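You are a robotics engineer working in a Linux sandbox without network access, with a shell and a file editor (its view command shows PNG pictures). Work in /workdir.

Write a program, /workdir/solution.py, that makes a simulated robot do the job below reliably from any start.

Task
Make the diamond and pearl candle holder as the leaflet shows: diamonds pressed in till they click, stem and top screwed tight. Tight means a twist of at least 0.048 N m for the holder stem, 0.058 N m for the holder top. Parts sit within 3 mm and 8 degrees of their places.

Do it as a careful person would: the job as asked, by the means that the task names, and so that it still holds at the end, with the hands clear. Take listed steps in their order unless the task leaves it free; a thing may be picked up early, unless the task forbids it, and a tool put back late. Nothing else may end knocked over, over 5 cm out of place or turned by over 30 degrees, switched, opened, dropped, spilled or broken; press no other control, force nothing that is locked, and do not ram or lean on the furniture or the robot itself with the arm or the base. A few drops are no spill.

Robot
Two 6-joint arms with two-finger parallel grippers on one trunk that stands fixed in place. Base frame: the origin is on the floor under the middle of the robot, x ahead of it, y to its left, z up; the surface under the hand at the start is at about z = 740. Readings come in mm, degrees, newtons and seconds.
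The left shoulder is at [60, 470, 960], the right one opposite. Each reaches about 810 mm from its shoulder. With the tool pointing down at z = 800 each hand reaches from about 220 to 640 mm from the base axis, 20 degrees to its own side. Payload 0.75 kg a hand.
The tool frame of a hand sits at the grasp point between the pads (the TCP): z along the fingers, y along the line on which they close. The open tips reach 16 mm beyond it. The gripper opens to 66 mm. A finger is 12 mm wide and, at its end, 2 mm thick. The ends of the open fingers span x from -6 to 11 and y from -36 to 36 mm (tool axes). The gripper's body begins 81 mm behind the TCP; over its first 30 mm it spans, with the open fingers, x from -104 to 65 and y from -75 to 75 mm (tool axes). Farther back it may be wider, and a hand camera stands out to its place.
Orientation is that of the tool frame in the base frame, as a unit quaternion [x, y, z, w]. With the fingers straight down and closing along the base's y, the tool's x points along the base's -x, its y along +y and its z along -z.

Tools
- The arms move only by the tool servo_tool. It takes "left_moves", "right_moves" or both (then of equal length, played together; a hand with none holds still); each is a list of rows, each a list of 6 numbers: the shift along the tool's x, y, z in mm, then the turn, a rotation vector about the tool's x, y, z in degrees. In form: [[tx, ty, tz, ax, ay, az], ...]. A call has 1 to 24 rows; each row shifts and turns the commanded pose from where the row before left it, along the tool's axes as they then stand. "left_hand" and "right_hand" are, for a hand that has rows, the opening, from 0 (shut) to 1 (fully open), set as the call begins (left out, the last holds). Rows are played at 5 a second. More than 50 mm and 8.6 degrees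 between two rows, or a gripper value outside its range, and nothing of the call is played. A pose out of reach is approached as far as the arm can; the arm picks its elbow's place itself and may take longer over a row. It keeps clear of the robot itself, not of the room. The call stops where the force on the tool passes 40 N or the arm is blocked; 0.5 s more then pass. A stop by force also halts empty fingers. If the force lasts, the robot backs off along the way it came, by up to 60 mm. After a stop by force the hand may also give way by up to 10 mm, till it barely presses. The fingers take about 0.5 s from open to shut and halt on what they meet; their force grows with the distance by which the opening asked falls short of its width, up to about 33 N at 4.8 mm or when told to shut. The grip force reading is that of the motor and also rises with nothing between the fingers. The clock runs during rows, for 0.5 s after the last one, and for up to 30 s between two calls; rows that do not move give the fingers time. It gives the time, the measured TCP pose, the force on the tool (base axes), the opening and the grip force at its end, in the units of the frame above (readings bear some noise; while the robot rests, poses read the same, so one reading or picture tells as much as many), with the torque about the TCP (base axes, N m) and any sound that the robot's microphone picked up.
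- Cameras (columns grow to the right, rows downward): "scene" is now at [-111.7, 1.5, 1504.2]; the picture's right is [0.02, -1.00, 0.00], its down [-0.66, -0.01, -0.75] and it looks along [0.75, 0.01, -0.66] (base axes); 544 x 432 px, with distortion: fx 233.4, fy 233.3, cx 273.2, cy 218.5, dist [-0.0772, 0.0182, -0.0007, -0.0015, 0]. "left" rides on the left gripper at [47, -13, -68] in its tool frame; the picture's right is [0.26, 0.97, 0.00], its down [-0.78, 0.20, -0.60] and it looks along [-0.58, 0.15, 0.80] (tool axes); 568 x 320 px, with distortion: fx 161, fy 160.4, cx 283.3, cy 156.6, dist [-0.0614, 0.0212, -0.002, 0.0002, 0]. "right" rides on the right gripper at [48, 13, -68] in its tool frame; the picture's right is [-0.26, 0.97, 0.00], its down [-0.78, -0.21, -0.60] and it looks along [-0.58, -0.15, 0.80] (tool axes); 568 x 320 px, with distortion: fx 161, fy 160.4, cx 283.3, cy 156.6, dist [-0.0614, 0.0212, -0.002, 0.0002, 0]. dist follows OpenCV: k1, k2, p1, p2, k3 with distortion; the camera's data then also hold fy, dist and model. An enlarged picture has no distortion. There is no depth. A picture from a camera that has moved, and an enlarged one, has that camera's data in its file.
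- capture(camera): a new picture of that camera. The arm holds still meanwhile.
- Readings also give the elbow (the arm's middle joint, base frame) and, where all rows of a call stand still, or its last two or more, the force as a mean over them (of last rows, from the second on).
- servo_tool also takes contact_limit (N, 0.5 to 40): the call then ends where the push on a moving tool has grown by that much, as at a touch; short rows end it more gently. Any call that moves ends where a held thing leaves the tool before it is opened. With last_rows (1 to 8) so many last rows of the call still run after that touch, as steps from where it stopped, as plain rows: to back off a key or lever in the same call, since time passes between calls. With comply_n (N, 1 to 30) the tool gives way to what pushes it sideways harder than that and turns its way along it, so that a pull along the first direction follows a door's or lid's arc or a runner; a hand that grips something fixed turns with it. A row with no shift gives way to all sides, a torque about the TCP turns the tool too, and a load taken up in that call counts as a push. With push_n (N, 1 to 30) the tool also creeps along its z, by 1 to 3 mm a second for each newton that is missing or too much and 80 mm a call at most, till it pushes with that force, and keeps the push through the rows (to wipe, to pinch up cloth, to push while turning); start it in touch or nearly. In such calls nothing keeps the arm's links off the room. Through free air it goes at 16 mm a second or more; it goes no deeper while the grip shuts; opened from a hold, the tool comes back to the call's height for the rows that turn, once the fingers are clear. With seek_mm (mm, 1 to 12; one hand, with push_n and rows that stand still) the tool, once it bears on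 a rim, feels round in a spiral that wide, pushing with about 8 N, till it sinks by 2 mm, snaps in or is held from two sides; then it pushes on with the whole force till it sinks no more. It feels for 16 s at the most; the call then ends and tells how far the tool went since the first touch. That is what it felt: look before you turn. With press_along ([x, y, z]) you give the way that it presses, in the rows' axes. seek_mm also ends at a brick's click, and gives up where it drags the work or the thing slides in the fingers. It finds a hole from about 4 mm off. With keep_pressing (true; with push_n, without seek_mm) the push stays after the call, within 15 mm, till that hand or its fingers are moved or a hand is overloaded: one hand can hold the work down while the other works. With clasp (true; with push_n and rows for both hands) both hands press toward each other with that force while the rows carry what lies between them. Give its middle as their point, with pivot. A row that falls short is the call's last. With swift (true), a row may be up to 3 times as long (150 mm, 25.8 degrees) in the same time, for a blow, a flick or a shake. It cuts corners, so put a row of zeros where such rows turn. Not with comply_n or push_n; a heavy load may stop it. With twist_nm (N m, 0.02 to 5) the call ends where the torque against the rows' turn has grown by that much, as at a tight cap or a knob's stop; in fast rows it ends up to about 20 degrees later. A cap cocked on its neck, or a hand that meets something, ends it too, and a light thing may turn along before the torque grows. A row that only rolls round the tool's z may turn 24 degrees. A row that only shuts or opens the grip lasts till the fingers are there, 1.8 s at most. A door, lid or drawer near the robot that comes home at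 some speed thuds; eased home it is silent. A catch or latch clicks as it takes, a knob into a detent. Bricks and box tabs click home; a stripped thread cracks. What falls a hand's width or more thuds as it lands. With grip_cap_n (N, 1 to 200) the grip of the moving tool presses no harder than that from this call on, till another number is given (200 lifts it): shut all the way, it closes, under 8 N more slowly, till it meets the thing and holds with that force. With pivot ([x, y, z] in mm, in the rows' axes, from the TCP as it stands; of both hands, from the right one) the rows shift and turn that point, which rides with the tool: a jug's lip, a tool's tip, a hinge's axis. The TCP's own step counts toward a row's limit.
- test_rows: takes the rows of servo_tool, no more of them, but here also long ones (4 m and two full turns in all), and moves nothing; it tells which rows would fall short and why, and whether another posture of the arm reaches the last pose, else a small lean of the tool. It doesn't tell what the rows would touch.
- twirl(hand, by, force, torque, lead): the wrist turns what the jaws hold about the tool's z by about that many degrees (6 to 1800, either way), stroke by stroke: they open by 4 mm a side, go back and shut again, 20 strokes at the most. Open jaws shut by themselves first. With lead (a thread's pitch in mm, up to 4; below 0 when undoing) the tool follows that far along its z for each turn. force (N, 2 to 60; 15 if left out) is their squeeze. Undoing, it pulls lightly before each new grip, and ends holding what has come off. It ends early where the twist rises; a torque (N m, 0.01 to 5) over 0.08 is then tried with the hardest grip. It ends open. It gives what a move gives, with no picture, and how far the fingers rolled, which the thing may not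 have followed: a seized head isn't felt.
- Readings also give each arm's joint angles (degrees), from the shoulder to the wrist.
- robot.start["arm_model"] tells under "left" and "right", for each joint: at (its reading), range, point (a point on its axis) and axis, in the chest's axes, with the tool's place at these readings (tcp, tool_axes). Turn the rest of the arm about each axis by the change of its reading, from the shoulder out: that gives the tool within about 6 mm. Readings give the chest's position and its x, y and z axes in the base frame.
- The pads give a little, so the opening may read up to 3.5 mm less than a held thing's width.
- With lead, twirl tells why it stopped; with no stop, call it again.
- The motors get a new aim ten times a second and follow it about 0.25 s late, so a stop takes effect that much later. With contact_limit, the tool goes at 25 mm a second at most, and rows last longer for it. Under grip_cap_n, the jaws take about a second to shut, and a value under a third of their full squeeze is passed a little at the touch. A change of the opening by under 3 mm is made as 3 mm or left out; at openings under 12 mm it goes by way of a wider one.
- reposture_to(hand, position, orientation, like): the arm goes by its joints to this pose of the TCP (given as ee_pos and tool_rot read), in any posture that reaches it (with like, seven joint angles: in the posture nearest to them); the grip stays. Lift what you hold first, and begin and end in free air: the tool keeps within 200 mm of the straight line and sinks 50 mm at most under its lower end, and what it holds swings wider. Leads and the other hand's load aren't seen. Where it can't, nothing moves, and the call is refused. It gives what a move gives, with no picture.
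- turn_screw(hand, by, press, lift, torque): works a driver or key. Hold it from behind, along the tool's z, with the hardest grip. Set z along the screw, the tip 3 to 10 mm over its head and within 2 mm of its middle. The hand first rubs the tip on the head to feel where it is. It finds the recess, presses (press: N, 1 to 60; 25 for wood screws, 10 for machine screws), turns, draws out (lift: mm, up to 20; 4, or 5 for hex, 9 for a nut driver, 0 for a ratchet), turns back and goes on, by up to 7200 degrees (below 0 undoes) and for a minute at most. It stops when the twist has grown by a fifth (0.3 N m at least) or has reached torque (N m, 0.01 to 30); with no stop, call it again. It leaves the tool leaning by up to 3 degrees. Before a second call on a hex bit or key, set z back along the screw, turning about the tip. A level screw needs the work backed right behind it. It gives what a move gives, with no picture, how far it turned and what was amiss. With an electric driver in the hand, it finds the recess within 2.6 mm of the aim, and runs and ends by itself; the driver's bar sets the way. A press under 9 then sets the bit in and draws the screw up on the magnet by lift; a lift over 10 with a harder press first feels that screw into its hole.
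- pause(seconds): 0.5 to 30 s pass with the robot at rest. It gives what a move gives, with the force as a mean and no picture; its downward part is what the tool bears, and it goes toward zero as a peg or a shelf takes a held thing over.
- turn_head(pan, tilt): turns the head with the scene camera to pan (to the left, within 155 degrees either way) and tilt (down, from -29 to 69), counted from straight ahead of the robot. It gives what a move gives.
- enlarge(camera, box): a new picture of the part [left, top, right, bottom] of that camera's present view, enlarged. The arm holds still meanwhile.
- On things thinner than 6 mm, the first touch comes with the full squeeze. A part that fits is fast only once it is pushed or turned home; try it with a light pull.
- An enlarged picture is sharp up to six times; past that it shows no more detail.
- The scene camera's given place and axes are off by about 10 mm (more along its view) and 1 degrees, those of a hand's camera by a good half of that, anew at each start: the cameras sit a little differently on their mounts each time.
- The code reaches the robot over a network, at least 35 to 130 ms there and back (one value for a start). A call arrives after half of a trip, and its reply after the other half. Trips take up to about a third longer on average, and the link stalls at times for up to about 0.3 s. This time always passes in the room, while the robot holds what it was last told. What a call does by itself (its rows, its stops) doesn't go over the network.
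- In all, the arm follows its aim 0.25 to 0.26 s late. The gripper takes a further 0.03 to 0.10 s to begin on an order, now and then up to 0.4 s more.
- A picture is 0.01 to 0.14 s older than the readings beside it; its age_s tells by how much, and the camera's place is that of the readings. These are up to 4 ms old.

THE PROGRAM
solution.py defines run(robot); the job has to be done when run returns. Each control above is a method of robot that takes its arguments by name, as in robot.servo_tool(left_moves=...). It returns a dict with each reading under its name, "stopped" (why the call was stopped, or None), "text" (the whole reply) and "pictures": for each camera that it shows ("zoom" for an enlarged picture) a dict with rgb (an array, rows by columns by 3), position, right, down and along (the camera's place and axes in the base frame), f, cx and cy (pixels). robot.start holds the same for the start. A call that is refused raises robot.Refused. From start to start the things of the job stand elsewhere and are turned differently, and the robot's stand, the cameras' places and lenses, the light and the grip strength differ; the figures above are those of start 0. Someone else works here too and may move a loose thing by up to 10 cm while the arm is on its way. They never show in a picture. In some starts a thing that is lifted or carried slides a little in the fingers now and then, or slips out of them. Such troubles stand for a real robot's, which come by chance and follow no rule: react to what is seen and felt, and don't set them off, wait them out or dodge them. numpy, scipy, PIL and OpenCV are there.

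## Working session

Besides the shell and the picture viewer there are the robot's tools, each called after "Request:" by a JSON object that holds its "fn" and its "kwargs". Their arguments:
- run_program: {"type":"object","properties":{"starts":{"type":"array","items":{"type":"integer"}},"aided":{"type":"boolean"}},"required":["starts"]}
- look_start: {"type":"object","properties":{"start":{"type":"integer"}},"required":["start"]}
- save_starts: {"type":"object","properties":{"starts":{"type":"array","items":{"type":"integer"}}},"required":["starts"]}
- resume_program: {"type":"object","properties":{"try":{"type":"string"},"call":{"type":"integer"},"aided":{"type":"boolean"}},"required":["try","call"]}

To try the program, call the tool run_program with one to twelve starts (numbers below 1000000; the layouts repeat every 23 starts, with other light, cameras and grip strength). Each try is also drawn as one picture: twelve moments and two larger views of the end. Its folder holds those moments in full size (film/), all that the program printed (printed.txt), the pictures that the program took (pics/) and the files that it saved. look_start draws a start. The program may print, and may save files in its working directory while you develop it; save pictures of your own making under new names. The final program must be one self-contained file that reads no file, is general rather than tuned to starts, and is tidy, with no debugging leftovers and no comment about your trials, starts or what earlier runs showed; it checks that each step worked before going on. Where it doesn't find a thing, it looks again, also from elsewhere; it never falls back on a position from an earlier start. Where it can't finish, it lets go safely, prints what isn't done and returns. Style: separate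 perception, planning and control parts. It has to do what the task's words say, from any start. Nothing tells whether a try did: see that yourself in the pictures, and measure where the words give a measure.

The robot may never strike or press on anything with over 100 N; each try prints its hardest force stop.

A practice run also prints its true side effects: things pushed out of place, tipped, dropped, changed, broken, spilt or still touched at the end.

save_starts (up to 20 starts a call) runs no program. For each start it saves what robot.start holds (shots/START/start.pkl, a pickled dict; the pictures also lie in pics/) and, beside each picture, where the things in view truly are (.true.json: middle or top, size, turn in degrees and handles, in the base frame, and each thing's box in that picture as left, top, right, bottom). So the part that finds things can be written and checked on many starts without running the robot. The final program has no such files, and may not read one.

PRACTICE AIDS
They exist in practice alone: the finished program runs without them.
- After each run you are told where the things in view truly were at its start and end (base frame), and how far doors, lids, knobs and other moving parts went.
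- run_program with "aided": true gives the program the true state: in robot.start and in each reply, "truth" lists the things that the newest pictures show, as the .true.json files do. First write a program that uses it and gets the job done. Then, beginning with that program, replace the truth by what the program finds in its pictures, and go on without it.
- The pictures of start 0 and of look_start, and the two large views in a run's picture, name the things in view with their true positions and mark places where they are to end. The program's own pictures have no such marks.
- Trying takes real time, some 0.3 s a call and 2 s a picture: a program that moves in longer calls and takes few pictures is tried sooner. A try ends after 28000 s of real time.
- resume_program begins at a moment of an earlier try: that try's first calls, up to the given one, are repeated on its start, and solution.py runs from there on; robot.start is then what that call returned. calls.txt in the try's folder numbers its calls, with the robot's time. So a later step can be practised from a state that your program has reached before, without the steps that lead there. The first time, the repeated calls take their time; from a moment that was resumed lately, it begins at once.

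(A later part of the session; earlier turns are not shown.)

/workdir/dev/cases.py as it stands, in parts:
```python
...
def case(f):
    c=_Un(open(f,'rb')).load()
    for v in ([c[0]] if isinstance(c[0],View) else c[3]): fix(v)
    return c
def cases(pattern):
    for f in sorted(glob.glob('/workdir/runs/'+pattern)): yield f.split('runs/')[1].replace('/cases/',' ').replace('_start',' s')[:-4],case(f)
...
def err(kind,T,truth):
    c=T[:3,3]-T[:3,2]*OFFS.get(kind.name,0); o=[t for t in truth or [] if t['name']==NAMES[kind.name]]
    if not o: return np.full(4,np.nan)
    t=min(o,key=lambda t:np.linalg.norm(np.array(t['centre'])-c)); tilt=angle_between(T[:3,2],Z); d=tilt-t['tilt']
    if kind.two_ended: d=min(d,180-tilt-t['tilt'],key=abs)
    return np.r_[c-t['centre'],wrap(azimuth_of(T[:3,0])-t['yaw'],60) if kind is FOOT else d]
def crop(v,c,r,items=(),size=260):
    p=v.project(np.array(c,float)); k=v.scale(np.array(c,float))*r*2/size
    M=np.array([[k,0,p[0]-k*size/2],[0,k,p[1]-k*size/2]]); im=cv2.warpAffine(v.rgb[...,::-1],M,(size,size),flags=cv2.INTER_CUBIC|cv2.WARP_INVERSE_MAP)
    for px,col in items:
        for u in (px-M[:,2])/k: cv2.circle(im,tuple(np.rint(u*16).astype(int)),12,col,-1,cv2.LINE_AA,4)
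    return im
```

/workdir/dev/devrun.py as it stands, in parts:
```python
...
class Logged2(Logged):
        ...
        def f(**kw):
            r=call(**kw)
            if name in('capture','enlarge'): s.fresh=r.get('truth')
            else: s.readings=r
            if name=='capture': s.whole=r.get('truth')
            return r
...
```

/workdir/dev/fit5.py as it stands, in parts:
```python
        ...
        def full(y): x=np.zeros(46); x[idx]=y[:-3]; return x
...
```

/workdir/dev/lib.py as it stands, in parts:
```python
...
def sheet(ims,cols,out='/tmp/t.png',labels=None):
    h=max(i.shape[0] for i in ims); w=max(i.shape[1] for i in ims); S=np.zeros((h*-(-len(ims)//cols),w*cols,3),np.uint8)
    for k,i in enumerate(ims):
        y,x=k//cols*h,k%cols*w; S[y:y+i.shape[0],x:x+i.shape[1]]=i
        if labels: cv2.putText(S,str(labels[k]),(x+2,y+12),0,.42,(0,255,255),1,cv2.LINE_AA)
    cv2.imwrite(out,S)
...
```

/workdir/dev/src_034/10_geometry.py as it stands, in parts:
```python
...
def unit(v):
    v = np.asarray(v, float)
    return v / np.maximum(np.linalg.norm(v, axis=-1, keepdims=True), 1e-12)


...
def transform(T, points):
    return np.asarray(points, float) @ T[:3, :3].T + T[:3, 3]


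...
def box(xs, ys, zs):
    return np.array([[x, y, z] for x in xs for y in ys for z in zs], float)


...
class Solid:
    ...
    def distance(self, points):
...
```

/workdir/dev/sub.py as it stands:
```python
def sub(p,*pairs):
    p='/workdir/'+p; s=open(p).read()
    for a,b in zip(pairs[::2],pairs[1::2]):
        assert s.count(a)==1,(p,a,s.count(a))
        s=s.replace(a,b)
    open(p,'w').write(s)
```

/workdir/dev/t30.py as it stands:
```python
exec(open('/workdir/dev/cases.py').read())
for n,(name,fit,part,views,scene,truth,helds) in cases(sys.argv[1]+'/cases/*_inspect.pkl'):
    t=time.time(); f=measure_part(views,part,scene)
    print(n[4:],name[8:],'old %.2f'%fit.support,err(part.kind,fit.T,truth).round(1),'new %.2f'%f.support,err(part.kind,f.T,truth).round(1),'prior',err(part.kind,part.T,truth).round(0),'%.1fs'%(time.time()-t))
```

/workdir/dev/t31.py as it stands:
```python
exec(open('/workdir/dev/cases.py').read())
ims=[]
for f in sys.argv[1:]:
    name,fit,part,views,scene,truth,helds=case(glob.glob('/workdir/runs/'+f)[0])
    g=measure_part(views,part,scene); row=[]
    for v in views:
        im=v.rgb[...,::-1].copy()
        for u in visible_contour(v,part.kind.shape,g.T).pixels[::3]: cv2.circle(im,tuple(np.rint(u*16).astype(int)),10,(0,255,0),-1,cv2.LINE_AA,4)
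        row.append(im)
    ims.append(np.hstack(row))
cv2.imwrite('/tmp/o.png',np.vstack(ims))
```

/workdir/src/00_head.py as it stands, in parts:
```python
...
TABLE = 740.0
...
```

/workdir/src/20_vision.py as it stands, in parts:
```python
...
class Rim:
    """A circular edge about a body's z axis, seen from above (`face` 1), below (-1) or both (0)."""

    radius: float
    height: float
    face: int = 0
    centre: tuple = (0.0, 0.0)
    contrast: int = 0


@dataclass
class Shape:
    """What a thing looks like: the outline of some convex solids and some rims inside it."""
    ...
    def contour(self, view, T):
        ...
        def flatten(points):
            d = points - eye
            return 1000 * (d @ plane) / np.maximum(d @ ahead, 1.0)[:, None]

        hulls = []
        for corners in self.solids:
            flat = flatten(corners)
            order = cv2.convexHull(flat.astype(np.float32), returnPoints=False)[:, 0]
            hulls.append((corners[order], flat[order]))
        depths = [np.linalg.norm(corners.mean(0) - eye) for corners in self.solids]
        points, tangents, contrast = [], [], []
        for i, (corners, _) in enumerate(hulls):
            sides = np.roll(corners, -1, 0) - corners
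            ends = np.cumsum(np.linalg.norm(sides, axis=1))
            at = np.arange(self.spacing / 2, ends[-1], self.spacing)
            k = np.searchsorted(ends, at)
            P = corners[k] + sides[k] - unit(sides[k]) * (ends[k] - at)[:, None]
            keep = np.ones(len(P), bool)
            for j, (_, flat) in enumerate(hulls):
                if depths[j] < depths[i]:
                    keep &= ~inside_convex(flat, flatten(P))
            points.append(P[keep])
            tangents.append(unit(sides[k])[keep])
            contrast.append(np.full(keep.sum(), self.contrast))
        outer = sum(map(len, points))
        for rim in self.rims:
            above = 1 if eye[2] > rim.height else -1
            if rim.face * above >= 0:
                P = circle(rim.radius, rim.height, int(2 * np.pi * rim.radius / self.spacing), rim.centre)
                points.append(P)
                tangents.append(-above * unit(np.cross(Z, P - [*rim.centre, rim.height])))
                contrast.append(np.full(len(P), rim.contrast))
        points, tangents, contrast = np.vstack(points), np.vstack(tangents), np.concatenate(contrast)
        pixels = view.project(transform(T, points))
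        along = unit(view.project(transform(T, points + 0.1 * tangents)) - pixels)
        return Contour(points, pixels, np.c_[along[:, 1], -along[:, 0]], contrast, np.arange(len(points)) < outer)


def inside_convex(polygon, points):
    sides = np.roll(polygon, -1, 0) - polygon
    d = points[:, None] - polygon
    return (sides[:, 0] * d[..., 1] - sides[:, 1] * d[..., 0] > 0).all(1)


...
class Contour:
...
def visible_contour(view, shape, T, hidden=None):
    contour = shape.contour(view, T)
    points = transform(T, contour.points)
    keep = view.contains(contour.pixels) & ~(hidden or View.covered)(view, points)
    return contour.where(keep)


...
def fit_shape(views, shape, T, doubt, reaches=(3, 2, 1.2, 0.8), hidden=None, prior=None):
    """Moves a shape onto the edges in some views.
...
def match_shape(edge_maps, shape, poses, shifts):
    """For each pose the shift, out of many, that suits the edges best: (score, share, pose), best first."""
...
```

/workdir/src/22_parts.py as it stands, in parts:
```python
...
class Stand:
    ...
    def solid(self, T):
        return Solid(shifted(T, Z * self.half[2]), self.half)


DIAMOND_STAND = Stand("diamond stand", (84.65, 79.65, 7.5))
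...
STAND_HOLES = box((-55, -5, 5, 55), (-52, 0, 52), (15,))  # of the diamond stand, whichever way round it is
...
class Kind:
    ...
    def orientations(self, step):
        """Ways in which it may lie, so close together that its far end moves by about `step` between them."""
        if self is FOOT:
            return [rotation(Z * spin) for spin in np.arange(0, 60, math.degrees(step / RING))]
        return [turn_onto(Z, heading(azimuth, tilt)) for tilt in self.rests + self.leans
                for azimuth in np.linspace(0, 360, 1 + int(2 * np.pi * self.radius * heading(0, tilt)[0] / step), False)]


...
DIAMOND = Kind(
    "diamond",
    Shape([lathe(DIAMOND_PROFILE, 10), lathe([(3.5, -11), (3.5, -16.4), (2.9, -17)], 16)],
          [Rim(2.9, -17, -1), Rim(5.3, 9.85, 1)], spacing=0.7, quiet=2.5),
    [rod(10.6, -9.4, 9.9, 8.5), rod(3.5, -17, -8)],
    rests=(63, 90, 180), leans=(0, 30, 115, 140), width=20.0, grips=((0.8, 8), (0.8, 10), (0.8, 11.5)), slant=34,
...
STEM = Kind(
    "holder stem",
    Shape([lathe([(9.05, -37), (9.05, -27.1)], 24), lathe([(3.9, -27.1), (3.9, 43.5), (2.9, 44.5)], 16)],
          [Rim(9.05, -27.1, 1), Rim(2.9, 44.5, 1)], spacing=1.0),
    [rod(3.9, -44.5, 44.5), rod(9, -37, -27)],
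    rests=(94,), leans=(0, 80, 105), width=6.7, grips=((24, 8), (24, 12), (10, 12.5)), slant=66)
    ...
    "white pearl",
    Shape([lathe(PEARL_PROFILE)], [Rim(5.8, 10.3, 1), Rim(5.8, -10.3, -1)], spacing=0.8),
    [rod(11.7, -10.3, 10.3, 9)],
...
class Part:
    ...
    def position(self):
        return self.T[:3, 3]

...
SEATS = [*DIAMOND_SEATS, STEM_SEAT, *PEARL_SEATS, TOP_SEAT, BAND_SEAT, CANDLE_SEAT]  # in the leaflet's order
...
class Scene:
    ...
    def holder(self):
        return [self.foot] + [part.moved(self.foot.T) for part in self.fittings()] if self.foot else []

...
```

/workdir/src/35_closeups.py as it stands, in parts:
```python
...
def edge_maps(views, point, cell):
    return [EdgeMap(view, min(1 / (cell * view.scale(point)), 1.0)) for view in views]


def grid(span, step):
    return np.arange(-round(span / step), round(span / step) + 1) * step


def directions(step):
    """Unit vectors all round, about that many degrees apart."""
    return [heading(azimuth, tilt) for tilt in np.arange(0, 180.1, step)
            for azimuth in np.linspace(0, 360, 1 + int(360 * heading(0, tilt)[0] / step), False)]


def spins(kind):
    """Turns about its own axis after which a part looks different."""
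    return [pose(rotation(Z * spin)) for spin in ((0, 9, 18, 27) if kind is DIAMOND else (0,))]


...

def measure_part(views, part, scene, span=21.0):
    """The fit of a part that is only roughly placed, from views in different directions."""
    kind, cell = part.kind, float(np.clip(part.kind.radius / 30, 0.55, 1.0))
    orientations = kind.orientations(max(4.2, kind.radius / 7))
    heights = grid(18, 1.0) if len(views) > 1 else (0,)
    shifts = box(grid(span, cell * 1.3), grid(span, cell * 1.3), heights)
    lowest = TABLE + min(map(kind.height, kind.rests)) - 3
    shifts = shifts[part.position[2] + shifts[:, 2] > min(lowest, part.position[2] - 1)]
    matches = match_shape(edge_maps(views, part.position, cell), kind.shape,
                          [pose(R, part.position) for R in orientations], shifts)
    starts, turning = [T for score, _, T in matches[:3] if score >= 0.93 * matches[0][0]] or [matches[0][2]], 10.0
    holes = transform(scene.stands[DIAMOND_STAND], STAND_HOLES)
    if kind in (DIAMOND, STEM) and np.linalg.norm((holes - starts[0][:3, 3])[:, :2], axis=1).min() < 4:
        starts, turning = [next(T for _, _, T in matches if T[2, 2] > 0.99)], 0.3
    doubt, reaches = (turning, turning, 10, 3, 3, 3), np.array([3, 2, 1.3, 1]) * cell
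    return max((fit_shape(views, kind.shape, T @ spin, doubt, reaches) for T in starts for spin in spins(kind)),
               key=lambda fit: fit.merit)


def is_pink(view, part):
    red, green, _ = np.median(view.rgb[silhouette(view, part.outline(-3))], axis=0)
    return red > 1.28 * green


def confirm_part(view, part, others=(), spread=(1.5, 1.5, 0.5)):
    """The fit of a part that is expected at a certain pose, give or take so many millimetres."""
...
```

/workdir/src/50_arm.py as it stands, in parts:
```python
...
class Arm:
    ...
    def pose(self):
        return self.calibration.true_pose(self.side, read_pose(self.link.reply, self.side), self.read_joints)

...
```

```bash
cd /workdir; cat > /tmp/fixc.py <<'E'
s=open('dev/cases.py').read()
s=s.replace("    return c\ndef cases","    for sc in c:\n        if isinstance(sc,Scene) and isinstance(sc.mounted,list): sc.mounted={k:0.0 for k in sc.mounted}\n    return c\ndef cases")
open('dev/cases.py','w').write(s)
E
python3 /tmp/fixc.py; python3 dev/t30.py '035*' 2>&1 | cut -c1-170; python3 dev/t31.py 035_start0/cases/0735_inspect.pkl 035_start0/cases/0423_inspect.pkl
```

```text
s0 0086_inspect diamond old 0.67 [ 1.  -1.8  0.2 -0.7] new 0.67 [ 1.  -1.8  0.2 -0.7] prior [-3. -1.  1.  2.] 1.0s
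s0 0104_inspect diamond old 0.52 [ 1.5 -1.9 -0.3 -0.9] new 0.52 [ 1.5 -1.9 -0.3 -0.9] prior [  1.  -5.   0. -27.] 1.1s
s0 0108_inspect diamond old 0.70 [ 1.6 -2.   0.  -1.5] new 0.70 [ 1.6 -2.   0.  -1.5] prior [ 1. -2. -0. -1.] 1.0s
s0 0126_inspect diamond old 0.68 [ 2.5 -2.2 -0.7 -2.1] new 0.68 [ 2.5 -2.2 -0.7 -2.1] prior [ 2. -2. -0. -0.] 1.1s
s0 0190_inspect diamond old 0.59 [ 2.6  0.6  0.6 -0.9] new 0.59 [ 2.6  0.6  0.6 -0.9] prior [ -0.  -3.  -2. -88.] 1.0s
s0 0208_inspect diamond old 0.62 [ 3.   0.4  0.1 -1.6] new 0.62 [ 3.   0.4  0.1 -1.6] prior [ 3.  8.  4. 35.] 1.1s
s0 0255_inspect diamond old 0.69 [ 2.2 -2.3  0.8 -0.5] new 0.69 [ 2.2 -2.3  0.8 -0.5] prior [ 7.  3.  2. 22.] 1.1s
s0 0273_inspect diamond old 0.64 [ 1.5 -2.3 -0.6 -2.1] new 0.64 [ 1.5 -2.3 -0.6 -2.1] prior [ 3. -3.  1.  0.] 1.1s
s0 0316_inspect diamond old 0.67 [ 1.6 -3.2  0.3  0.2] new 0.67 [ 1.6 -3.2  0.3  0.2] prior [ 4. -1. -0.  5.] 1.6s
s0 0362_inspect diamond old 0.67 [ 1.4 -2.7  0.3 -0.6] new 0.67 [ 1.4 -2.7  0.3 -0.6] prior [ 6.  6. -0.  7.] 1.2s
s0 0381_inspect diamond old 0.62 [ 2.3 -1.6 -0.6 -1.7] new 0.62 [ 2.3 -1.6 -0.6 -1.7] prior [-0. -1.  2. -8.] 1.2s
s0 0423_inspect diamond old 0.48 [ 1.3 -2.7  1.6 18.8] new 0.48 [ 1.3 -2.7  1.6 18.8] prior [ -3.  -2.   3. -57.] 1.3s
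s0 0427_inspect diamond old 0.79 [ 1.5 -3.5  0.9 -1.4] new 0.79 [ 1.5 -3.5  0.9 -1.4] prior [ 1. -3.  2. 19.] 1.1s
s0 0445_inspect diamond old 0.67 [ 1.9 -2.1 -0.3 -1.4] new 0.67 [ 1.9 -2.1 -0.3 -1.4] prior [ 4.  1.  3. -8.] 1.2s
s0 0493_inspect diamond old 0.60 [ 1.6 -2.8  0.5  0.1] new 0.60 [ 1.6 -2.8  0.5  0.1] prior [ 3. -4.  5. 90.] 1.5s
s0 0560_inspect holder stem old 0.86 [ 1.2 -3.3 -0.2  0.3] new 0.86 [ 1.2 -3.3 -0.2  0.3] prior [ 3. -1. -1.  1.] 0.8s
s0 0663_inspect white pearl old 0.96 [2.6 0.7 0.8 0.4] new 0.96 [2.6 0.7 0.8 0.4] prior [ 3. -1. -0.  2.] 0.8s
s0 0701_inspect pink pearl old 0.92 [2.3 1.1 1.  0.9] new 0.92 [2.3 1.1 1.  0.9] prior [ 3. -1.  0.  2.] 0.8s
s0 0735_inspect white pearl old 0.85 [ 2.5  1.1  1.3 76.4] new 0.85 [ 2.5  1.1  1.3 76.4] prior [ 3. -1.  0.  1.] 0.8s
s0 0771_inspect holder top old 0.78 [ 2.5  1.  -0.2  0.3] new 0.78 [ 2.5  1.  -0.2  0.3] prior [ 2. -1. -0.  0.] 0.8s
s0 0880_inspect pearl band old 0.66 [2.6 0.8 0.  0.5] new 0.66 [2.6 0.8 0.  0.5] prior [ 4. -1. -0.  1.] 0.6s
s1 0089_inspect diamond old 0.67 [ 8.1  2.3  2.9 -0.6] new 0.67 [ 8.1  2.3  2.9 -0.6] prior [  7.   9.  -1. -26.] 1.1s
s1 0108_inspect diamond old 0.58 [ 9.7  1.3  1.3 -0.6] new 0.58 [ 9.7  1.3  1.3 -0.6] prior [ 10.  -2.   2. -35.] 1.2s
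s1 0127_inspect diamond old 0.63 [ 9.5  0.6  0.9 -1.6] new 0.63 [ 9.5  0.6  0.9 -1.6] prior [10.  0.  2. -0.] 1.2s
s1 0182_inspect diamond old 0.66 [5.3 4.  1.2 0.1] new 0.66 [5.3 4.  1.2 0.1] prior [ 7. -1.  4. 87.] 1.6s
s1 0223_inspect diamond old 0.57 [ 4.6  4.4 -0.3  0.1] new 0.57 [ 4.6  4.4 -0.3  0.1] prior [ 10.  -2.  -1. -26.] 1.1s
s1 0242_inspect diamond old 0.66 [ 3.4  3.6 -0.3 -2.3] new 0.66 [ 3.4  3.6 -0.3 -2.3] prior [-1.  3.  1. -0.] 1.1s
s1 0287_inspect diamond old 0.65 [5.1 4.7 0.5 0.2] new 0.65 [5.1 4.7 0.5 0.2] prior [ 8.  6.  5. 93.] 1.6s
s1 0342_inspect diamond old 0.47 [7.2 2.8 2.5 0.5] new 0.47 [7.2 2.8 2.5 0.5] prior [ 4. 10.  0.  1.] 1.1s
s1 0346_inspect diamond old 0.61 [ 7.7  2.9  2.  -1.6] new 0.61 [ 7.7  2.9  2.  -1.6] prior [7. 3. 2. 0.] 1.2s
s1 0364_inspect diamond old 0.68 [ 8.4  1.5  1.3 -1.9] new 0.68 [ 8.4  1.5  1.3 -1.9] prior [ 9.  3.  3. -0.] 1.3s
s1 0410_inspect diamond old 0.60 [ 3.2  5.1 -0.6 -1. ] new 0.60 [ 3.2  5.1 -0.6 -1. ] prior [2. 3. 1. 7.] 1.2s
s1 0428_inspect diamond old 0.64 [ 4.4  3.2 -0.4 -0.9] new 0.64 [ 4.4  3.2 -0.4 -0.9] prior [ 4.  2.  1. -0.] 1.2s
s1 0481_inspect holder stem old 0.85 [ 5.4  5.1 -0.3  0.3] new 0.85 [ 5.4  5.1 -0.3  0.3] prior [ 6.  4. -1.  1.] 0.8s
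s1 0723_inspect holder stem old 0.27 [253.6 -14.7 -38.2  97.4] new 0.27 [253.6 -14.7 -38.2  97.4] prior [241. -17. -47.  93.] 0.6s
s1 0727_inspect holder stem old 0.33 [266.5  -6.1 -46.8  93.2] new 0.33 [266.5  -6.1 -46.8  93.2] prior [254. -15. -38.  97.] 0.7s
s1 0742_inspect holder stem old 0.30 [224.7 -13.7 -43.8  80.1] new 0.30 [224.7 -13.7 -43.8  80.1] prior [241. -17. -47.  93.] 0.6s
s1 0746_inspect holder stem old 0.25 [242.4 -14.8 -44.9  80.8] new 0.25 [242.4 -14.8 -44.9  80.8] prior [225. -14. -44.  80.] 0.6s
s1 0761_inspect holder stem old 0.24 [204.6  -9.5 -35.  106.4] new 0.24 [204.6  -9.5 -35.  106.4] prior [224. -17. -39.  79.] 0.7s
s1 0765_inspect holder stem old 0.44 [194.  -15.3 -36.   90.2] new 0.44 [194.  -15.3 -36.   90.2] prior [205.  -9. -35. 106.] 0.8s
s1 0785_inspect holder stem old 0.29 [241.5 -13.9 -43.9  79.9] new 0.29 [241.5 -13.9 -43.9  79.9] prior [226. -17. -39.  82.] 0.7s
s1 0789_inspect holder stem old 0.29 [251.2 -14.1 -38.8  89.9] new 0.29 [251.2 -14.1 -38.8  89.9] prior [241. -14. -44.  80.] 0.7s
s1 0804_inspect holder stem old 0.28 [243.8 -13.8 -43.5  78.9] new 0.28 [243.8 -13.8 -43.5  78.9] prior [225. -17. -39.  81.] 0.7s
s1 0808_inspect holder stem old 0.30 [244.3 -14.2 -39.   90.1] new 0.30 [244.3 -14.2 -39.   90.1] prior [244. -14. -43.  79.] 0.7s
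s1 0823_inspect holder stem old 0.27 [206.1 -14.6 -41.7  83.5] new 0.27 [206.1 -14.6 -41.7  83.5] prior [190. -18. -47.  94.] 0.6s
s1 0827_inspect holder stem old 0.31 [186.  -14.1 -37.8  90. ] new 0.31 [186.  -14.1 -37.8  90. ] prior [206. -15. -42.  84.] 0.7s
s1 0843_inspect holder stem old 0.25 [237.6 -13.8 -40.9  78.7] new 0.25 [237.6 -13.8 -40.9  78.7] prior [226. -17. -39.  82.] 0.7s
s1 0847_inspect holder stem old 0.29 [250.9 -14.2 -42.1  85.8] new 0.29 [250.9 -14.2 -42.1  85.8] prior [238. -14. -41.  79.] 0.7s
s2 0089_inspect diamond old 0.71 [ 2.1 -5.4 -0.1 -1.6] new 0.71 [ 2.1 -5.4 -0.1 -1.6] prior [ 4. -2.  0. -4.] 1.1s
s2 0107_inspect diamond old 0.46 [ 2.8 -5.2 -1.4 -0.1] new 0.46 [ 2.8 -5.2 -1.4 -0.1] prior [ 2. -5.  1.  0.] 1.1s
s2 0111_inspect diamond old 0.54 [ 2.4 -5.2 -1.4 -0.4] new 0.54 [ 2.4 -5.2 -1.4 -0.4] prior [ 3. -5. -1. -0.] 1.1s
s2 0162_inspect diamond old 0.59 [ 2.7 -4.8 -0.7  0.3] new 0.59 [ 2.7 -4.8 -0.7  0.3] prior [  6.  -0.   6. 112.] 1.6s
s2 0209_inspect diamond old 0.63 [ 3.2 -4.4 -0.8  0.2] new 0.63 [ 3.2 -4.4 -0.8  0.2] prior [ 5. -2. -0.  2.] 1.6s
s2 0256_inspect diamond old 0.63 [ 3.5 -4.5  0.4  0.2] new 0.63 [ 3.5 -4.5  0.4  0.2] prior [ 6. -6.  5. 93.] 1.6s
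s2 0303_inspect diamond old 0.56 [ 4.3 -3.4  0.6  3.4] new 0.56 [ 4.3 -3.4  0.6  3.4] prior [  1.  -8.   3. -64.] 1.3s
s2 0322_inspect diamond old 0.61 [ 3.9 -3.5 -1.3 -1.2] new 0.61 [ 3.9 -3.5 -1.3 -1.2] prior [ 4. -2.  0.  0.] 1.2s
s2 0366_inspect diamond old 0.62 [ 3.4 -4.  -0.   0.9] new 0.62 [ 3.4 -4.  -0.   0.9] prior [ 3. -3.  3. 27.] 1.2s
s2 0385_inspect diamond old 0.70 [ 3.5 -2.  -0.5  0.3] new 0.70 [ 3.5 -2.  -0.5  0.3] prior [ 4. -2.  1. -0.] 1.2s
s2 0435_inspect holder stem old 0.82 [ 3.1 -4.3 -0.6  0.4] new 0.82 [ 3.1 -4.3 -0.6  0.4] prior [ 6. -2. -1.  1.] 0.9s
s2 0541_inspect white pearl old 0.92 [2.5 0.4 1.8 0.9] new 0.92 [2.5 0.4 1.8 0.9] prior [ 3. -2.  0.  1.] 0.9s
s2 0577_inspect pink pearl old 0.94 [2.5 0.2 1.1 0.6] new 0.94 [2.5 0.2 1.1 0.6] prior [ 4. -2.  0.  1.] 0.9s
s2 0613_inspect white pearl old 0.85 [ 3.9  0.3 -0.8  1.2] new 0.85 [ 3.9  0.3 -0.8  1.2] prior [ 3. -2.  1. -1.] 0.7s
s2 0647_inspect holder top old 0.75 [ 3.   0.4 -0.7  0.2] new 0.75 [ 3.   0.4 -0.7  0.2] prior [ 3. -2. -0.  0.] 0.9s
s2 0695_inspect holder top old 0.18 [-4.2 27.6 13.7  0.9] new 0.19 [-4.5 28.5 16.3 -1.8] prior [  6.  46.   1. -42.] 0.8s
s2 0711_inspect holder top old 0.65 [3.3 1.1 0.1 0.8] new 0.65 [3.3 1.1 0.1 0.8] prior [-0. -2.  1.  1.] 0.7s
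s2 0830_inspect pearl band old 0.77 [2.6 0.9 0.5 0.7] new 0.77 [2.6 0.9 0.5 0.7] prior [ 4. -1. -0.  1.] 0.6s
s2 0866_inspect candle old 0.77 [2.1 0.4 2.3 0.3] new 0.77 [2.1 0.4 2.3 0.3] prior [ 3. -2.  0.  3.] 0.8s
s3 0088_inspect diamond old 0.62 [-0.  -0.8 -0.2 -0.4] new 0.62 [-0.  -0.8 -0.2 -0.4] prior [-4. -4.  2. 26.] 1.2s
s3 0134_inspect diamond old 0.63 [-0.5 -0.5  0.4  0.2] new 0.63 [-0.5 -0.5  0.4  0.2] prior [-6. -1.  8. 32.] 1.7s
s3 0178_inspect diamond old 0.59 [-0.4 -0.9  0.4  0.2] new 0.59 [-0.4 -0.9  0.4  0.2] prior [ 3. -3.  5. 93.] 1.7s
s3 0219_inspect diamond old 0.20 [ 128.  -232.9   -9.2  116.8] new 0.14 [ 113.5 -235.3  -16.4   88.4] prior [ 125. -236.    3.  141.] 1.6s
s3 0224_inspect diamond old 0.62 [-0.6 -0.7  0.1  0.1] new 0.62 [-0.6 -0.7  0.1  0.1] prior [ 2.  1.  3. 61.] 1.7s
s3 0271_inspect diamond old 0.50 [-0.8 -1.1  0.4 -4.3] new 0.50 [-0.8 -1.1  0.4 -4.3] prior [ -6. -10.   4. -34.] 1.4s
s3 0275_inspect diamond old 0.53 [-0.1 -1.4  0.7  2.2] new 0.53 [-0.1 -1.4  0.7  2.2] prior [-1. -1.  0. -4.] 1.2s
s3 0324_inspect diamond old 0.24 [ -34.6  -15.9   -2.9 -113.1] new 0.54 [-1.1 -0.9  0.4 -0.6] prior [ -18.   -6.    8. -171.] 1.8s
s3 0329_inspect diamond old 0.47 [ -9.7   4.2   9.7 -77.2] new 0.21 [-11.4   3.   10.9 -90. ] prior [ -35.  -16.   -3. -113.] 1.2s
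s3 0351_inspect diamond old 0.13 [ -36.5   10.     4.1 -120.3] new 0.29 [ -33.5  -18.2   -5.3 -113.8] prior [ -18.   -6.    8. -172.] 1.6s
s3 0367_inspect diamond old 0.39 [-118.1  -55.8    8.1  -79.6] new 0.38 [-114.9  -56.3   11.6  -87.6] prior [-139.  -58.   -3.  -97.] 1.2s
s3 0371_inspect diamond old 0.31 [-115.1  -57.7    4.7  -59.5] new 0.31 [-115.1  -57.7    4.7  -59.5] prior [-118.  -56.    8.  -80.] 1.6s
s3 0396_inspect diamond old 0.16 [ 115.7 -250.9   -1.2   90.9] new 0.15 [ 114.9 -240.7  -13.8   97.9] prior [ 124. -236.    3.  142.] 1.7s
s3 0413_inspect diamond old 0.27 [-10.9  12.1  21.3 -82.1] new 0.51 [-1.  -1.1  0.5 -0.7] prior [ -18.   -6.    8. -171.] 1.8s
s3 0418_inspect diamond old 0.22 [ -16.3    2.1   19.  -146.8] new 0.37 [ -35.4   -2.4   -2.7 -124.7] prior [-11.  12.  21. -82.] 1.7s
s3 0435_inspect diamond old 0.24 [ -35.6  -13.6   -0.8 -113.5] new 0.21 [ -33.9  -18.3   -5.1 -115.2] prior [ -18.   -6.    8. -171.] 1.7s
s3 0440_inspect diamond old 0.20 [-10.9   7.4  10.9 -84.8] new 0.17 [-12.8   8.8  12.  -95.5] prior [ -36.  -14.   -1. -113.] 1.3s
s3 0458_inspect diamond old 0.15 [ -36.5   13.3    8.7 -130.2] new 0.21 [ -33.9  -18.5   -4.8 -115.7] prior [ -18.   -6.    8. -171.] 1.7s
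s3 0483_inspect diamond old 0.19 [ 128.6 -233.    -8.5  116.4] new 0.23 [ 114.4 -239.1  -14.1   88.8] prior [ 125. -236.    3.  140.] 1.7s
```

View /tmp/o.png

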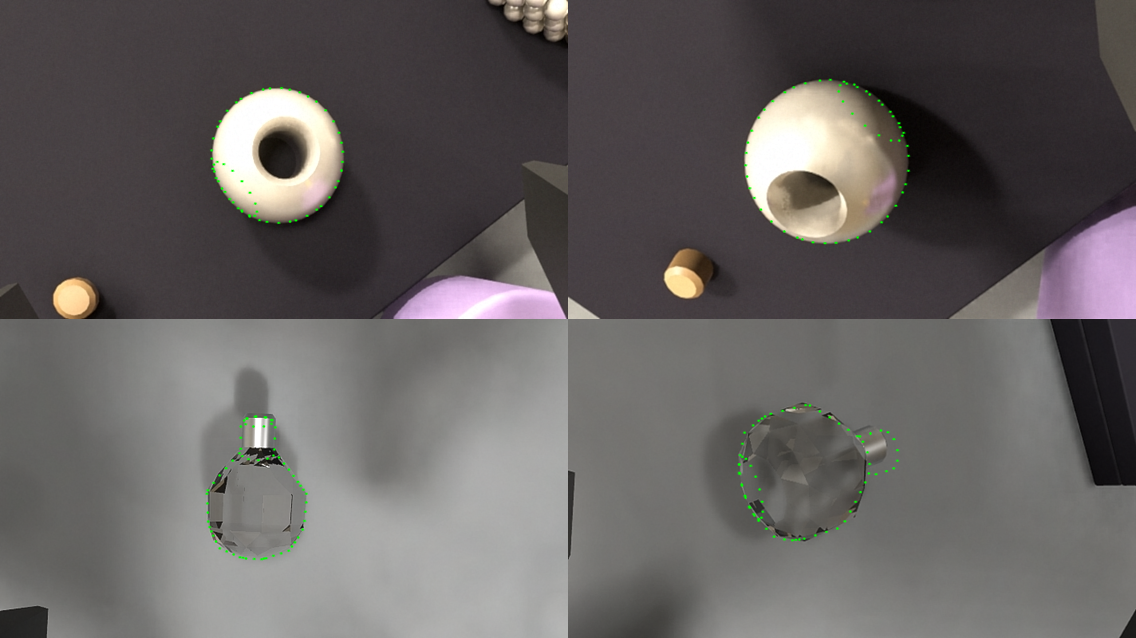

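```bash
cd /workdir; cat > /tmp/e.py <<'E'
exec(open('dev/sub.py').read())
s=open('src/35_closeups.py').read()
a=s.index('def measure_part('); b=s.index('def is_pink(')
s=s[:a]+'''def measure_part(views, part, scene, span=21.0):
    """The fit of a part that is only roughly placed, from views in different directions."""
    kind, cell = part.kind, float(np.clip(part.kind.radius / 30, 0.55, 1.0))
    shifts = box(grid(span, cell * 1.3), grid(span, cell * 1.3), grid(18, 1.0))
    places = part.position + shifts
    solids = [stand.solid(T) for stand, T in scene.stands.items()]
    solids += [solid for other in scene.holder() for solid in other.solids() if kind.ball]
    room = np.min([places[:, 2] - TABLE] + [solid.distance(places) for solid in solids], axis=0)
    shifts = shifts[room >= min(min(map(kind.height, kind.rests)), 10, room.max()) - 4]
    poses = [pose(R, part.position) for R in kind.orientations(max(4.2, kind.radius / 7))]
    matches = [T for _, _, T in match_shape(edge_maps(views, part.position, cell), kind.shape, poses, shifts)]
    by_tilt = {round(T[2, 2], 2): T for T in reversed(matches)}
    starts, turning = [*by_tilt.values(), *matches[1:3]], 10.0
    holes = transform(scene.stands[DIAMOND_STAND], STAND_HOLES)
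    if kind in (DIAMOND, STEM) and np.linalg.norm((holes - matches[0][:3, 3])[:, :2], axis=1).min() < 4:
        starts, turning = [by_tilt[1.0]], 0.3
    doubt, reaches = (turning, turning, 10, 3, 3, 3), np.array([3, 2, 1.3, 1]) * cell
    return max((fit_shape(views, kind.shape, T @ spin, doubt, reaches) for T in starts for spin in spins(kind)),
               key=lambda fit: fit.merit)


'''+s[b:]
open('src/35_closeups.py','w').write(s)
E
python3 /tmp/e.py; cat > dev/t30.py <<'E'
exec(open('/workdir/dev/cases.py').read())
T=[];F=[]
for n,(name,fit,part,views,scene,truth,helds) in cases(sys.argv[1]+'/cases/*_inspect.pkl'):
    t=time.time(); f=measure_part(views,part,scene); e0,e=err(part.kind,fit.T,truth),err(part.kind,f.T,truth)
    ok=np.linalg.norm(e[:3])<13 and abs(e[3])<10
    (T if ok else F).append((round(f.support,2),part.kind.name[-5:]))
    if abs(f.support-fit.support)>.04 and (ok or f.support>.35) or not ok and np.linalg.norm(e[:3])<13:
        print(n,name[8:],'old %.2f'%fit.support,e0.round(1),'new %.2f'%f.support,e.round(1),'%.1fs'%(time.time()-t))
print('true',sorted(T)[:8],len(T)); print('false',sorted(F)[-8:],len(F))
E
python3 dev/t30.py '035*' 2>&1 | cut -c1-220; tail -qn1 runs/035*/o.txt
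```

```text
035 s0 0423_inspect diamond old 0.48 [ 1.3 -2.7  1.6 18.8] new 0.67 [ 1.4 -3.2  1.2 -0.9] 1.7s
035 s0 0735_inspect white pearl old 0.85 [ 2.5  1.1  1.3 76.4] new 0.86 [ 2.5  1.1  1.3 77.7] 0.7s
035 s1 0727_inspect holder stem old 0.33 [266.5  -6.1 -46.8  93.2] new 0.40 [265.5 -13.3 -37.9  92.1] 0.7s
035 s1 0827_inspect holder stem old 0.31 [186.  -14.1 -37.8  90. ] new 0.45 [185.  -25.9 -25.1 106.1] 0.6s
035 s3 0324_inspect diamond old 0.24 [ -34.6  -15.9   -2.9 -113.1] new 0.54 [-1.1 -0.9  0.4 -0.6] 1.8s
035 s3 0329_inspect diamond old 0.47 [ -9.7   4.2   9.7 -77.2] new 0.40 [-10.7  -2.7   9.5 -40. ] 1.2s
035 s3 0351_inspect diamond old 0.13 [ -36.5   10.     4.1 -120.3] new 0.51 [-0.9 -1.1  0.2 -0.7] 1.9s
035 s3 0413_inspect diamond old 0.27 [-10.9  12.1  21.3 -82.1] new 0.51 [-1.  -1.1  0.5 -0.7] 2.0s
035 s3 0435_inspect diamond old 0.24 [ -35.6  -13.6   -0.8 -113.5] new 0.46 [-0.9 -0.9  0.3 -0.8] 1.9s
035 s3 0458_inspect diamond old 0.15 [ -36.5   13.3    8.7 -130.2] new 0.53 [-0.9 -1.   0.3 -0.6] 2.0s
true [(0.46, 'amond'), (0.46, 'amond'), (0.47, 'amond'), (0.51, 'amond'), (0.51, 'amond'), (0.52, 'amond'), (0.53, 'amond'), (0.53, 'amond')] 62
false [(0.33, ' stem'), (0.34, ' stem'), (0.38, 'amond'), (0.4, ' stem'), (0.4, 'amond'), (0.44, ' stem'), (0.45, ' stem'), (0.86, 'pearl')] 24
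[986] END t 1531 cpu 274 wall 1538 left 2
[849] END t 1412 cpu 196 wall 1309 left 7
[891] END t 1477 cpu 193 wall 1362 left 0
[485] END t 813 cpu 157 wall 685 left 8
```

```bash
cd /workdir; cat > dev/t34.py <<'E'
# check_place: support of the part that is there, and of the next one that is not
exec(open('/workdir/dev/cases.py').read())
import collections
R=collections.defaultdict(list)
for n,(name,fit,part,views,scene,truth,helds) in cases(sys.argv[1]+'/cases/*_sits.pkl'):
    seats=list(scene.mounted); parts=scene.holder(); exp=parts.pop()
    f=confirm_part(views[0],exp,parts,(0.6,0.6,3.0)); R[exp.kind.name,'true'].append('%.2f/%d%+.1f'%(f.support,f.count,f.T[2,3]-exp.position[2]))
    nx=[s for s in SEATS if s not in seats]
    for s in nx[:1]:
        e=Part(s.kind,scene.foot.T@s.T); f=confirm_part(views[0],e,scene.holder(),(0.6,0.6,3.0)); R[s.kind.name,'false'].append('%.2f/%d%+.1f'%(f.support,f.count,f.T[2,3]-e.position[2]))
for k in sorted(R): print(k,' '.join(R[k]))
E
python3 dev/t34.py '035*'
```

```text
('candle', 'false') 0.33/27-5.5 0.00/0-0.0
('candle', 'true') 0.69/220+0.4
('diamond', 'false') 0.00/0-7.2 0.00/0-7.2 0.17/142-3.0 0.00/0-7.2 0.00/0-7.2 0.48/107-6.3 0.00/0-7.2 0.20/148-2.8 0.27/8+6.8 0.00/0-7.2 0.00/0-7.2 0.43/8-4.4 0.54/28+5.4 0.42/114-3.0 0.00/0-7.2 0.00/0-7.2 0.43/131-4.0 0.18/130-1.9 0.00/0-7.2 0.00/0-7.2 0.61/48-3.0 0.94/17-3.4
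('diamond', 'true') 0.68/169+0.3 0.33/178+3.4 0.76/174+0.8 0.71/169+0.7 0.71/175+0.8 0.81/162+0.9 0.75/169+0.6 0.84/120+0.5 0.80/177+0.6 0.78/167+1.0 0.79/144+1.0 0.71/180+0.7 0.69/169+0.6 0.72/171+1.1 0.77/166+0.9 0.81/126+1.2 0.84/167+0.7 0.59/169-0.2 0.86/171+1.1 0.73/170+0.5 0.78/167+0.8 0.69/175+0.4 0.66/177+0.6 0.64/169-1.4 0.57/169-0.0
('holder stem', 'false') 0.57/69-9.0 0.27/174-7.1 0.33/54-3.7
('holder stem', 'true') 0.83/281+4.1 0.81/278+0.2 0.63/282+3.4 0.75/278+0.8 0.79/278+4.0 0.77/277+0.3
('holder top', 'false') 0.31/41-2.2 0.16/67-0.0
('holder top', 'true') 0.53/702+4.2 0.54/702+0.4 0.52/702+1.9 0.58/702-0.3
('pearl band', 'false') 0.24/102-0.1 0.14/110-1.5 0.22/99+5.6 0.26/107-4.1
('pearl band', 'true') 0.70/111-0.4 0.75/107+0.5
('pink pearl', 'false') 0.28/79+0.5 0.20/74+0.8
('pink pearl', 'true') 0.91/140-0.0 0.87/140+0.3
('white pearl', 'false') 0.29/142+0.8 0.37/143-2.3 0.27/68+0.4 0.26/142+2.6 0.37/137-4.2 0.33/143+0.3 0.31/143-2.0 0.24/69+0.4
('white pearl', 'true') 0.83/142+0.8 0.82/140+0.1 0.83/141+0.4 0.91/140+0.5
```

```bash
cd /workdir; cat > /tmp/t.py <<'E'
exec(open('/workdir/dev/cases.py').read())
name,fit,part,views,scene,truth,helds=case('/workdir/runs/035_start0/cases/0735_inspect.pkl')
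k=part.kind
shifts=box(grid(21,.715),grid(21,.715),grid(18,1.0))
m=match_shape(edge_maps(views,part.position,.55),k.shape,[pose(R,part.position) for R in k.orientations(4.2)],shifts)
for s,sh,T in [x for x in m if x[2][2,2]>.99]+m[:2]:
    f=fit_shape(views,k.shape,T,(10,10,10,3,3,3),np.array([3,2,1.3,1])*.55)
    print(round(s),round(sh,2),T[:3,3],T[2,2],'->',f.support,f.count,f.merit,f.T[:3,3],f.T[2,2])
T=pose(position=fit.T[:3,3]); f=fit_shape(views,k.shape,T,(10,10,10,3,3,3),np.array([3,2,1.3,1])*.55); print(f.support,f.count,f.merit,f.T[:3,3],f.T[2,2])
sheet([crop(v,f.T[:3,3],16,[(visible_contour(v,k.shape,f.T).pixels,(0,255,0))],360) for v in views],2,'/tmp/o.png')
E
python3 /tmp/t.py
```

```text
170 0.54 [ 524.76 -366.97  763.08] 1.0 -> 0.8638330629004358 313 176.4797486878364 [ 524.52 -366.84  763.42] 0.9998702618693319
171 0.49 [ 524.76 -366.97  764.08] 0.7071067811865476 -> 0.8340190407018852 344 183.70255000144851 [ 524.57 -366.87  763.46] 0.6712326368062445
170 0.54 [ 524.76 -366.97  763.08] 1.0 -> 0.8638330629004358 313 176.4797486878364 [ 524.52 -366.84  763.42] 0.9998702618693319
0.8638614314233427 313 176.48862803550628 [ 524.52 -366.83  763.42] 0.9998712928660894
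```

View /tmp/o.png

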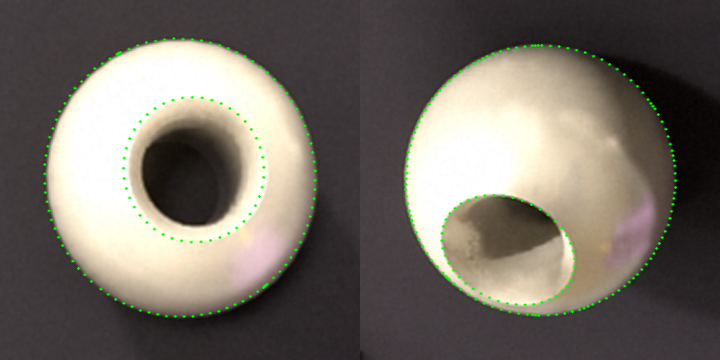

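```bash
cd /workdir; cat > /tmp/e.py <<'E'
exec(open('dev/sub.py').read())
sub('src/20_vision.py','''    centre: tuple = (0.0, 0.0)
    contrast: int = 0


@dataclass
class Shape:''','''    centre: tuple = (0.0, 0.0)
    inset: float = 0.0  # if given, it counts only where it runs that far inside the outline


@dataclass
class Shape:''',
'''keep &= ~inside_convex(flat, flatten(P))''','''keep &= depth_in_convex(flat, flatten(P)) <= 0''',
'''                points.append(P)
                tangents.append(-above''','''                if rim.inset:
                    P = P[depth_in_convex(hulls[0][1], flatten(P)) * depths[0] > 1000 * rim.inset]
                points.append(P)
                tangents.append(-above''',
'''                contrast.append(np.full(len(P), rim.contrast))
        points, tangents, contrast = np.vstack(points), np.vstack(tangents), np.concatenate(contrast)
''','''        points, tangents = np.vstack(points), np.vstack(tangents)
''',
'''            contrast.append(np.full(keep.sum(), self.contrast))
        outer = sum(map(len, points))''','''        count = sum(map(len, points))''',
'''points, tangents, contrast = [], [], []''','''points, tangents = [], []''',
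'''        return Contour(points, pixels, np.c_[along[:, 1], -along[:, 0]], contrast, np.arange(len(points)) < outer)''',
'''        outer = np.arange(len(points)) < count
        return Contour(points, pixels, np.c_[along[:, 1], -along[:, 0]], self.contrast * outer, outer)''',
'''def inside_convex(polygon, points):
    sides = np.roll(polygon, -1, 0) - polygon
    d = points[:, None] - polygon
    return (sides[:, 0] * d[..., 1] - sides[:, 1] * d[..., 0] > 0).all(1)''','''def depth_in_convex(polygon, points):
    sides = unit(np.roll(polygon, -1, 0) - polygon)
    d = points[:, None] - polygon
    return (sides[:, 0] * d[..., 1] - sides[:, 1] * d[..., 0]).min(1)''')
sub('src/22_parts.py','[Rim(5.8, 10.3, 1), Rim(5.8, -10.3, -1)]','[Rim(5.8, 10.3 * face, face, inset=0.5) for face in (1, -1)]')
E
python3 /tmp/e.py; grep -n "inside_convex\|contrast" src/*.py | cut -c1-140; python3 dev/t30.py '035*' 2>&1 | cut -c1-220|grep -i "pearl\|true"; cat dev/t32.py; python3 dev/t32.py '035*' | grep pearl
```

```text
src/20_vision.py:148:    contrast: int = 0  # 1 where the outside is known to be the brighter side, -1 the darker
src/20_vision.py:194:        return Contour(points, pixels, np.c_[along[:, 1], -along[:, 0]], self.contrast * outer, outer)
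src/20_vision.py:208:    contrast: np.ndarray
src/20_vision.py:225:def edge_strength(view, pixels, normals, contrast):
src/20_vision.py:230:    across = np.where(contrast == 0, np.abs(across), across * contrast)
src/20_vision.py:246:    s = edge_strength(view, pixels, contour.normals[:, None], contour.contrast[:, None])
src/22_parts.py:14:        return Shape([box((-x, x), (-y, y), (0, 2 * z))], contrast=1, spacing=4.0)
src/60_rig.py:146:            shape = Shape(finger_ends(view.gap), contrast=1, spacing=0.6)
true [(0.46, 'amond'), (0.46, 'amond'), (0.47, 'amond'), (0.51, 'amond'), (0.51, 'amond'), (0.52, 'amond'), (0.53, 'amond'), (0.53, 'amond')] 63
exec(open('/workdir/dev/cases.py').read())
orig=View.covered
for n,(name,fit,part,views,scene,truth,helds) in cases(sys.argv[1]+'/cases/*_held.pkl'):
    if part.kind is DIAMOND and len(sys.argv)<3: continue
    v=views[0]; out=[]
    for b in (True,False):
        View.covered=lambda s,p,margin=1.0,behind=b: orig(s,p,margin,behind)
        f=measure_held(v,part); out+=['| %.2f n%3d'%(f.support,f.count),err(part.kind,v.hand@f.T,truth).round(1)]
    print(n[2:-5],part.kind.name[:12],'prior',err(part.kind,v.hand@part.T,truth).round(1),*out)
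5 s0 0671 white pearl prior [1.9 0.6 0.3 0.2] | 0.95 n110 [1.8 0.7 0.4 0.6] | 0.94 n144 [1.8 0.7 0.4 0.9]
5 s0 0709 pink pearl prior [ 2.4  1.   0.  -0.7] | 0.84 n114 [ 2.2  1.1 -0.  -0.7] | 0.86 n143 [ 2.3  1.1 -0.  -0.4]
5 s0 0743 white pearl prior [ 2.1  0.3  0.9 68.9] | 0.74 n109 [2.2 0.3 0.8 1.2] | 0.74 n138 [2.2 0.4 0.7 1.3]
5 s0 0888 pearl band prior [ 2.1  0.7 -0.1 -0.8] | 0.54 n368 [2.1 0.5 0.3 0.5] | 0.52 n407 [2.1 0.5 0.3 0.6]
5 s2 0550 white pearl prior [ 4.9  1.9 -0.6 -0.7] | 0.92 n112 [ 4.5  2.2 -0.7 -0.5] | 0.82 n145 [ 4.5  2.2 -0.8 -0.5]
5 s2 0585 pink pearl prior [ 4.3  0.7 -0.5 -0.7] | 0.90 n116 [ 4.1  1.3 -0.3 -0.5] | 0.91 n149 [ 4.1  1.2 -0.4 -0.5]
5 s2 0621 white pearl prior [ 4.6  1.5 -0.9 -0.8] | 0.87 n110 [ 4.1  1.6 -1.2  0.1] | 0.88 n129 [ 4.1  1.6 -1.2  0.2]
5 s2 0838 pearl band prior [ 4.1  1.  -0.9 -0.7] | 0.47 n369 [ 4.   0.9 -0.8 -1. ] | 0.46 n411 [ 4.   0.9 -0.8 -0.9]
```

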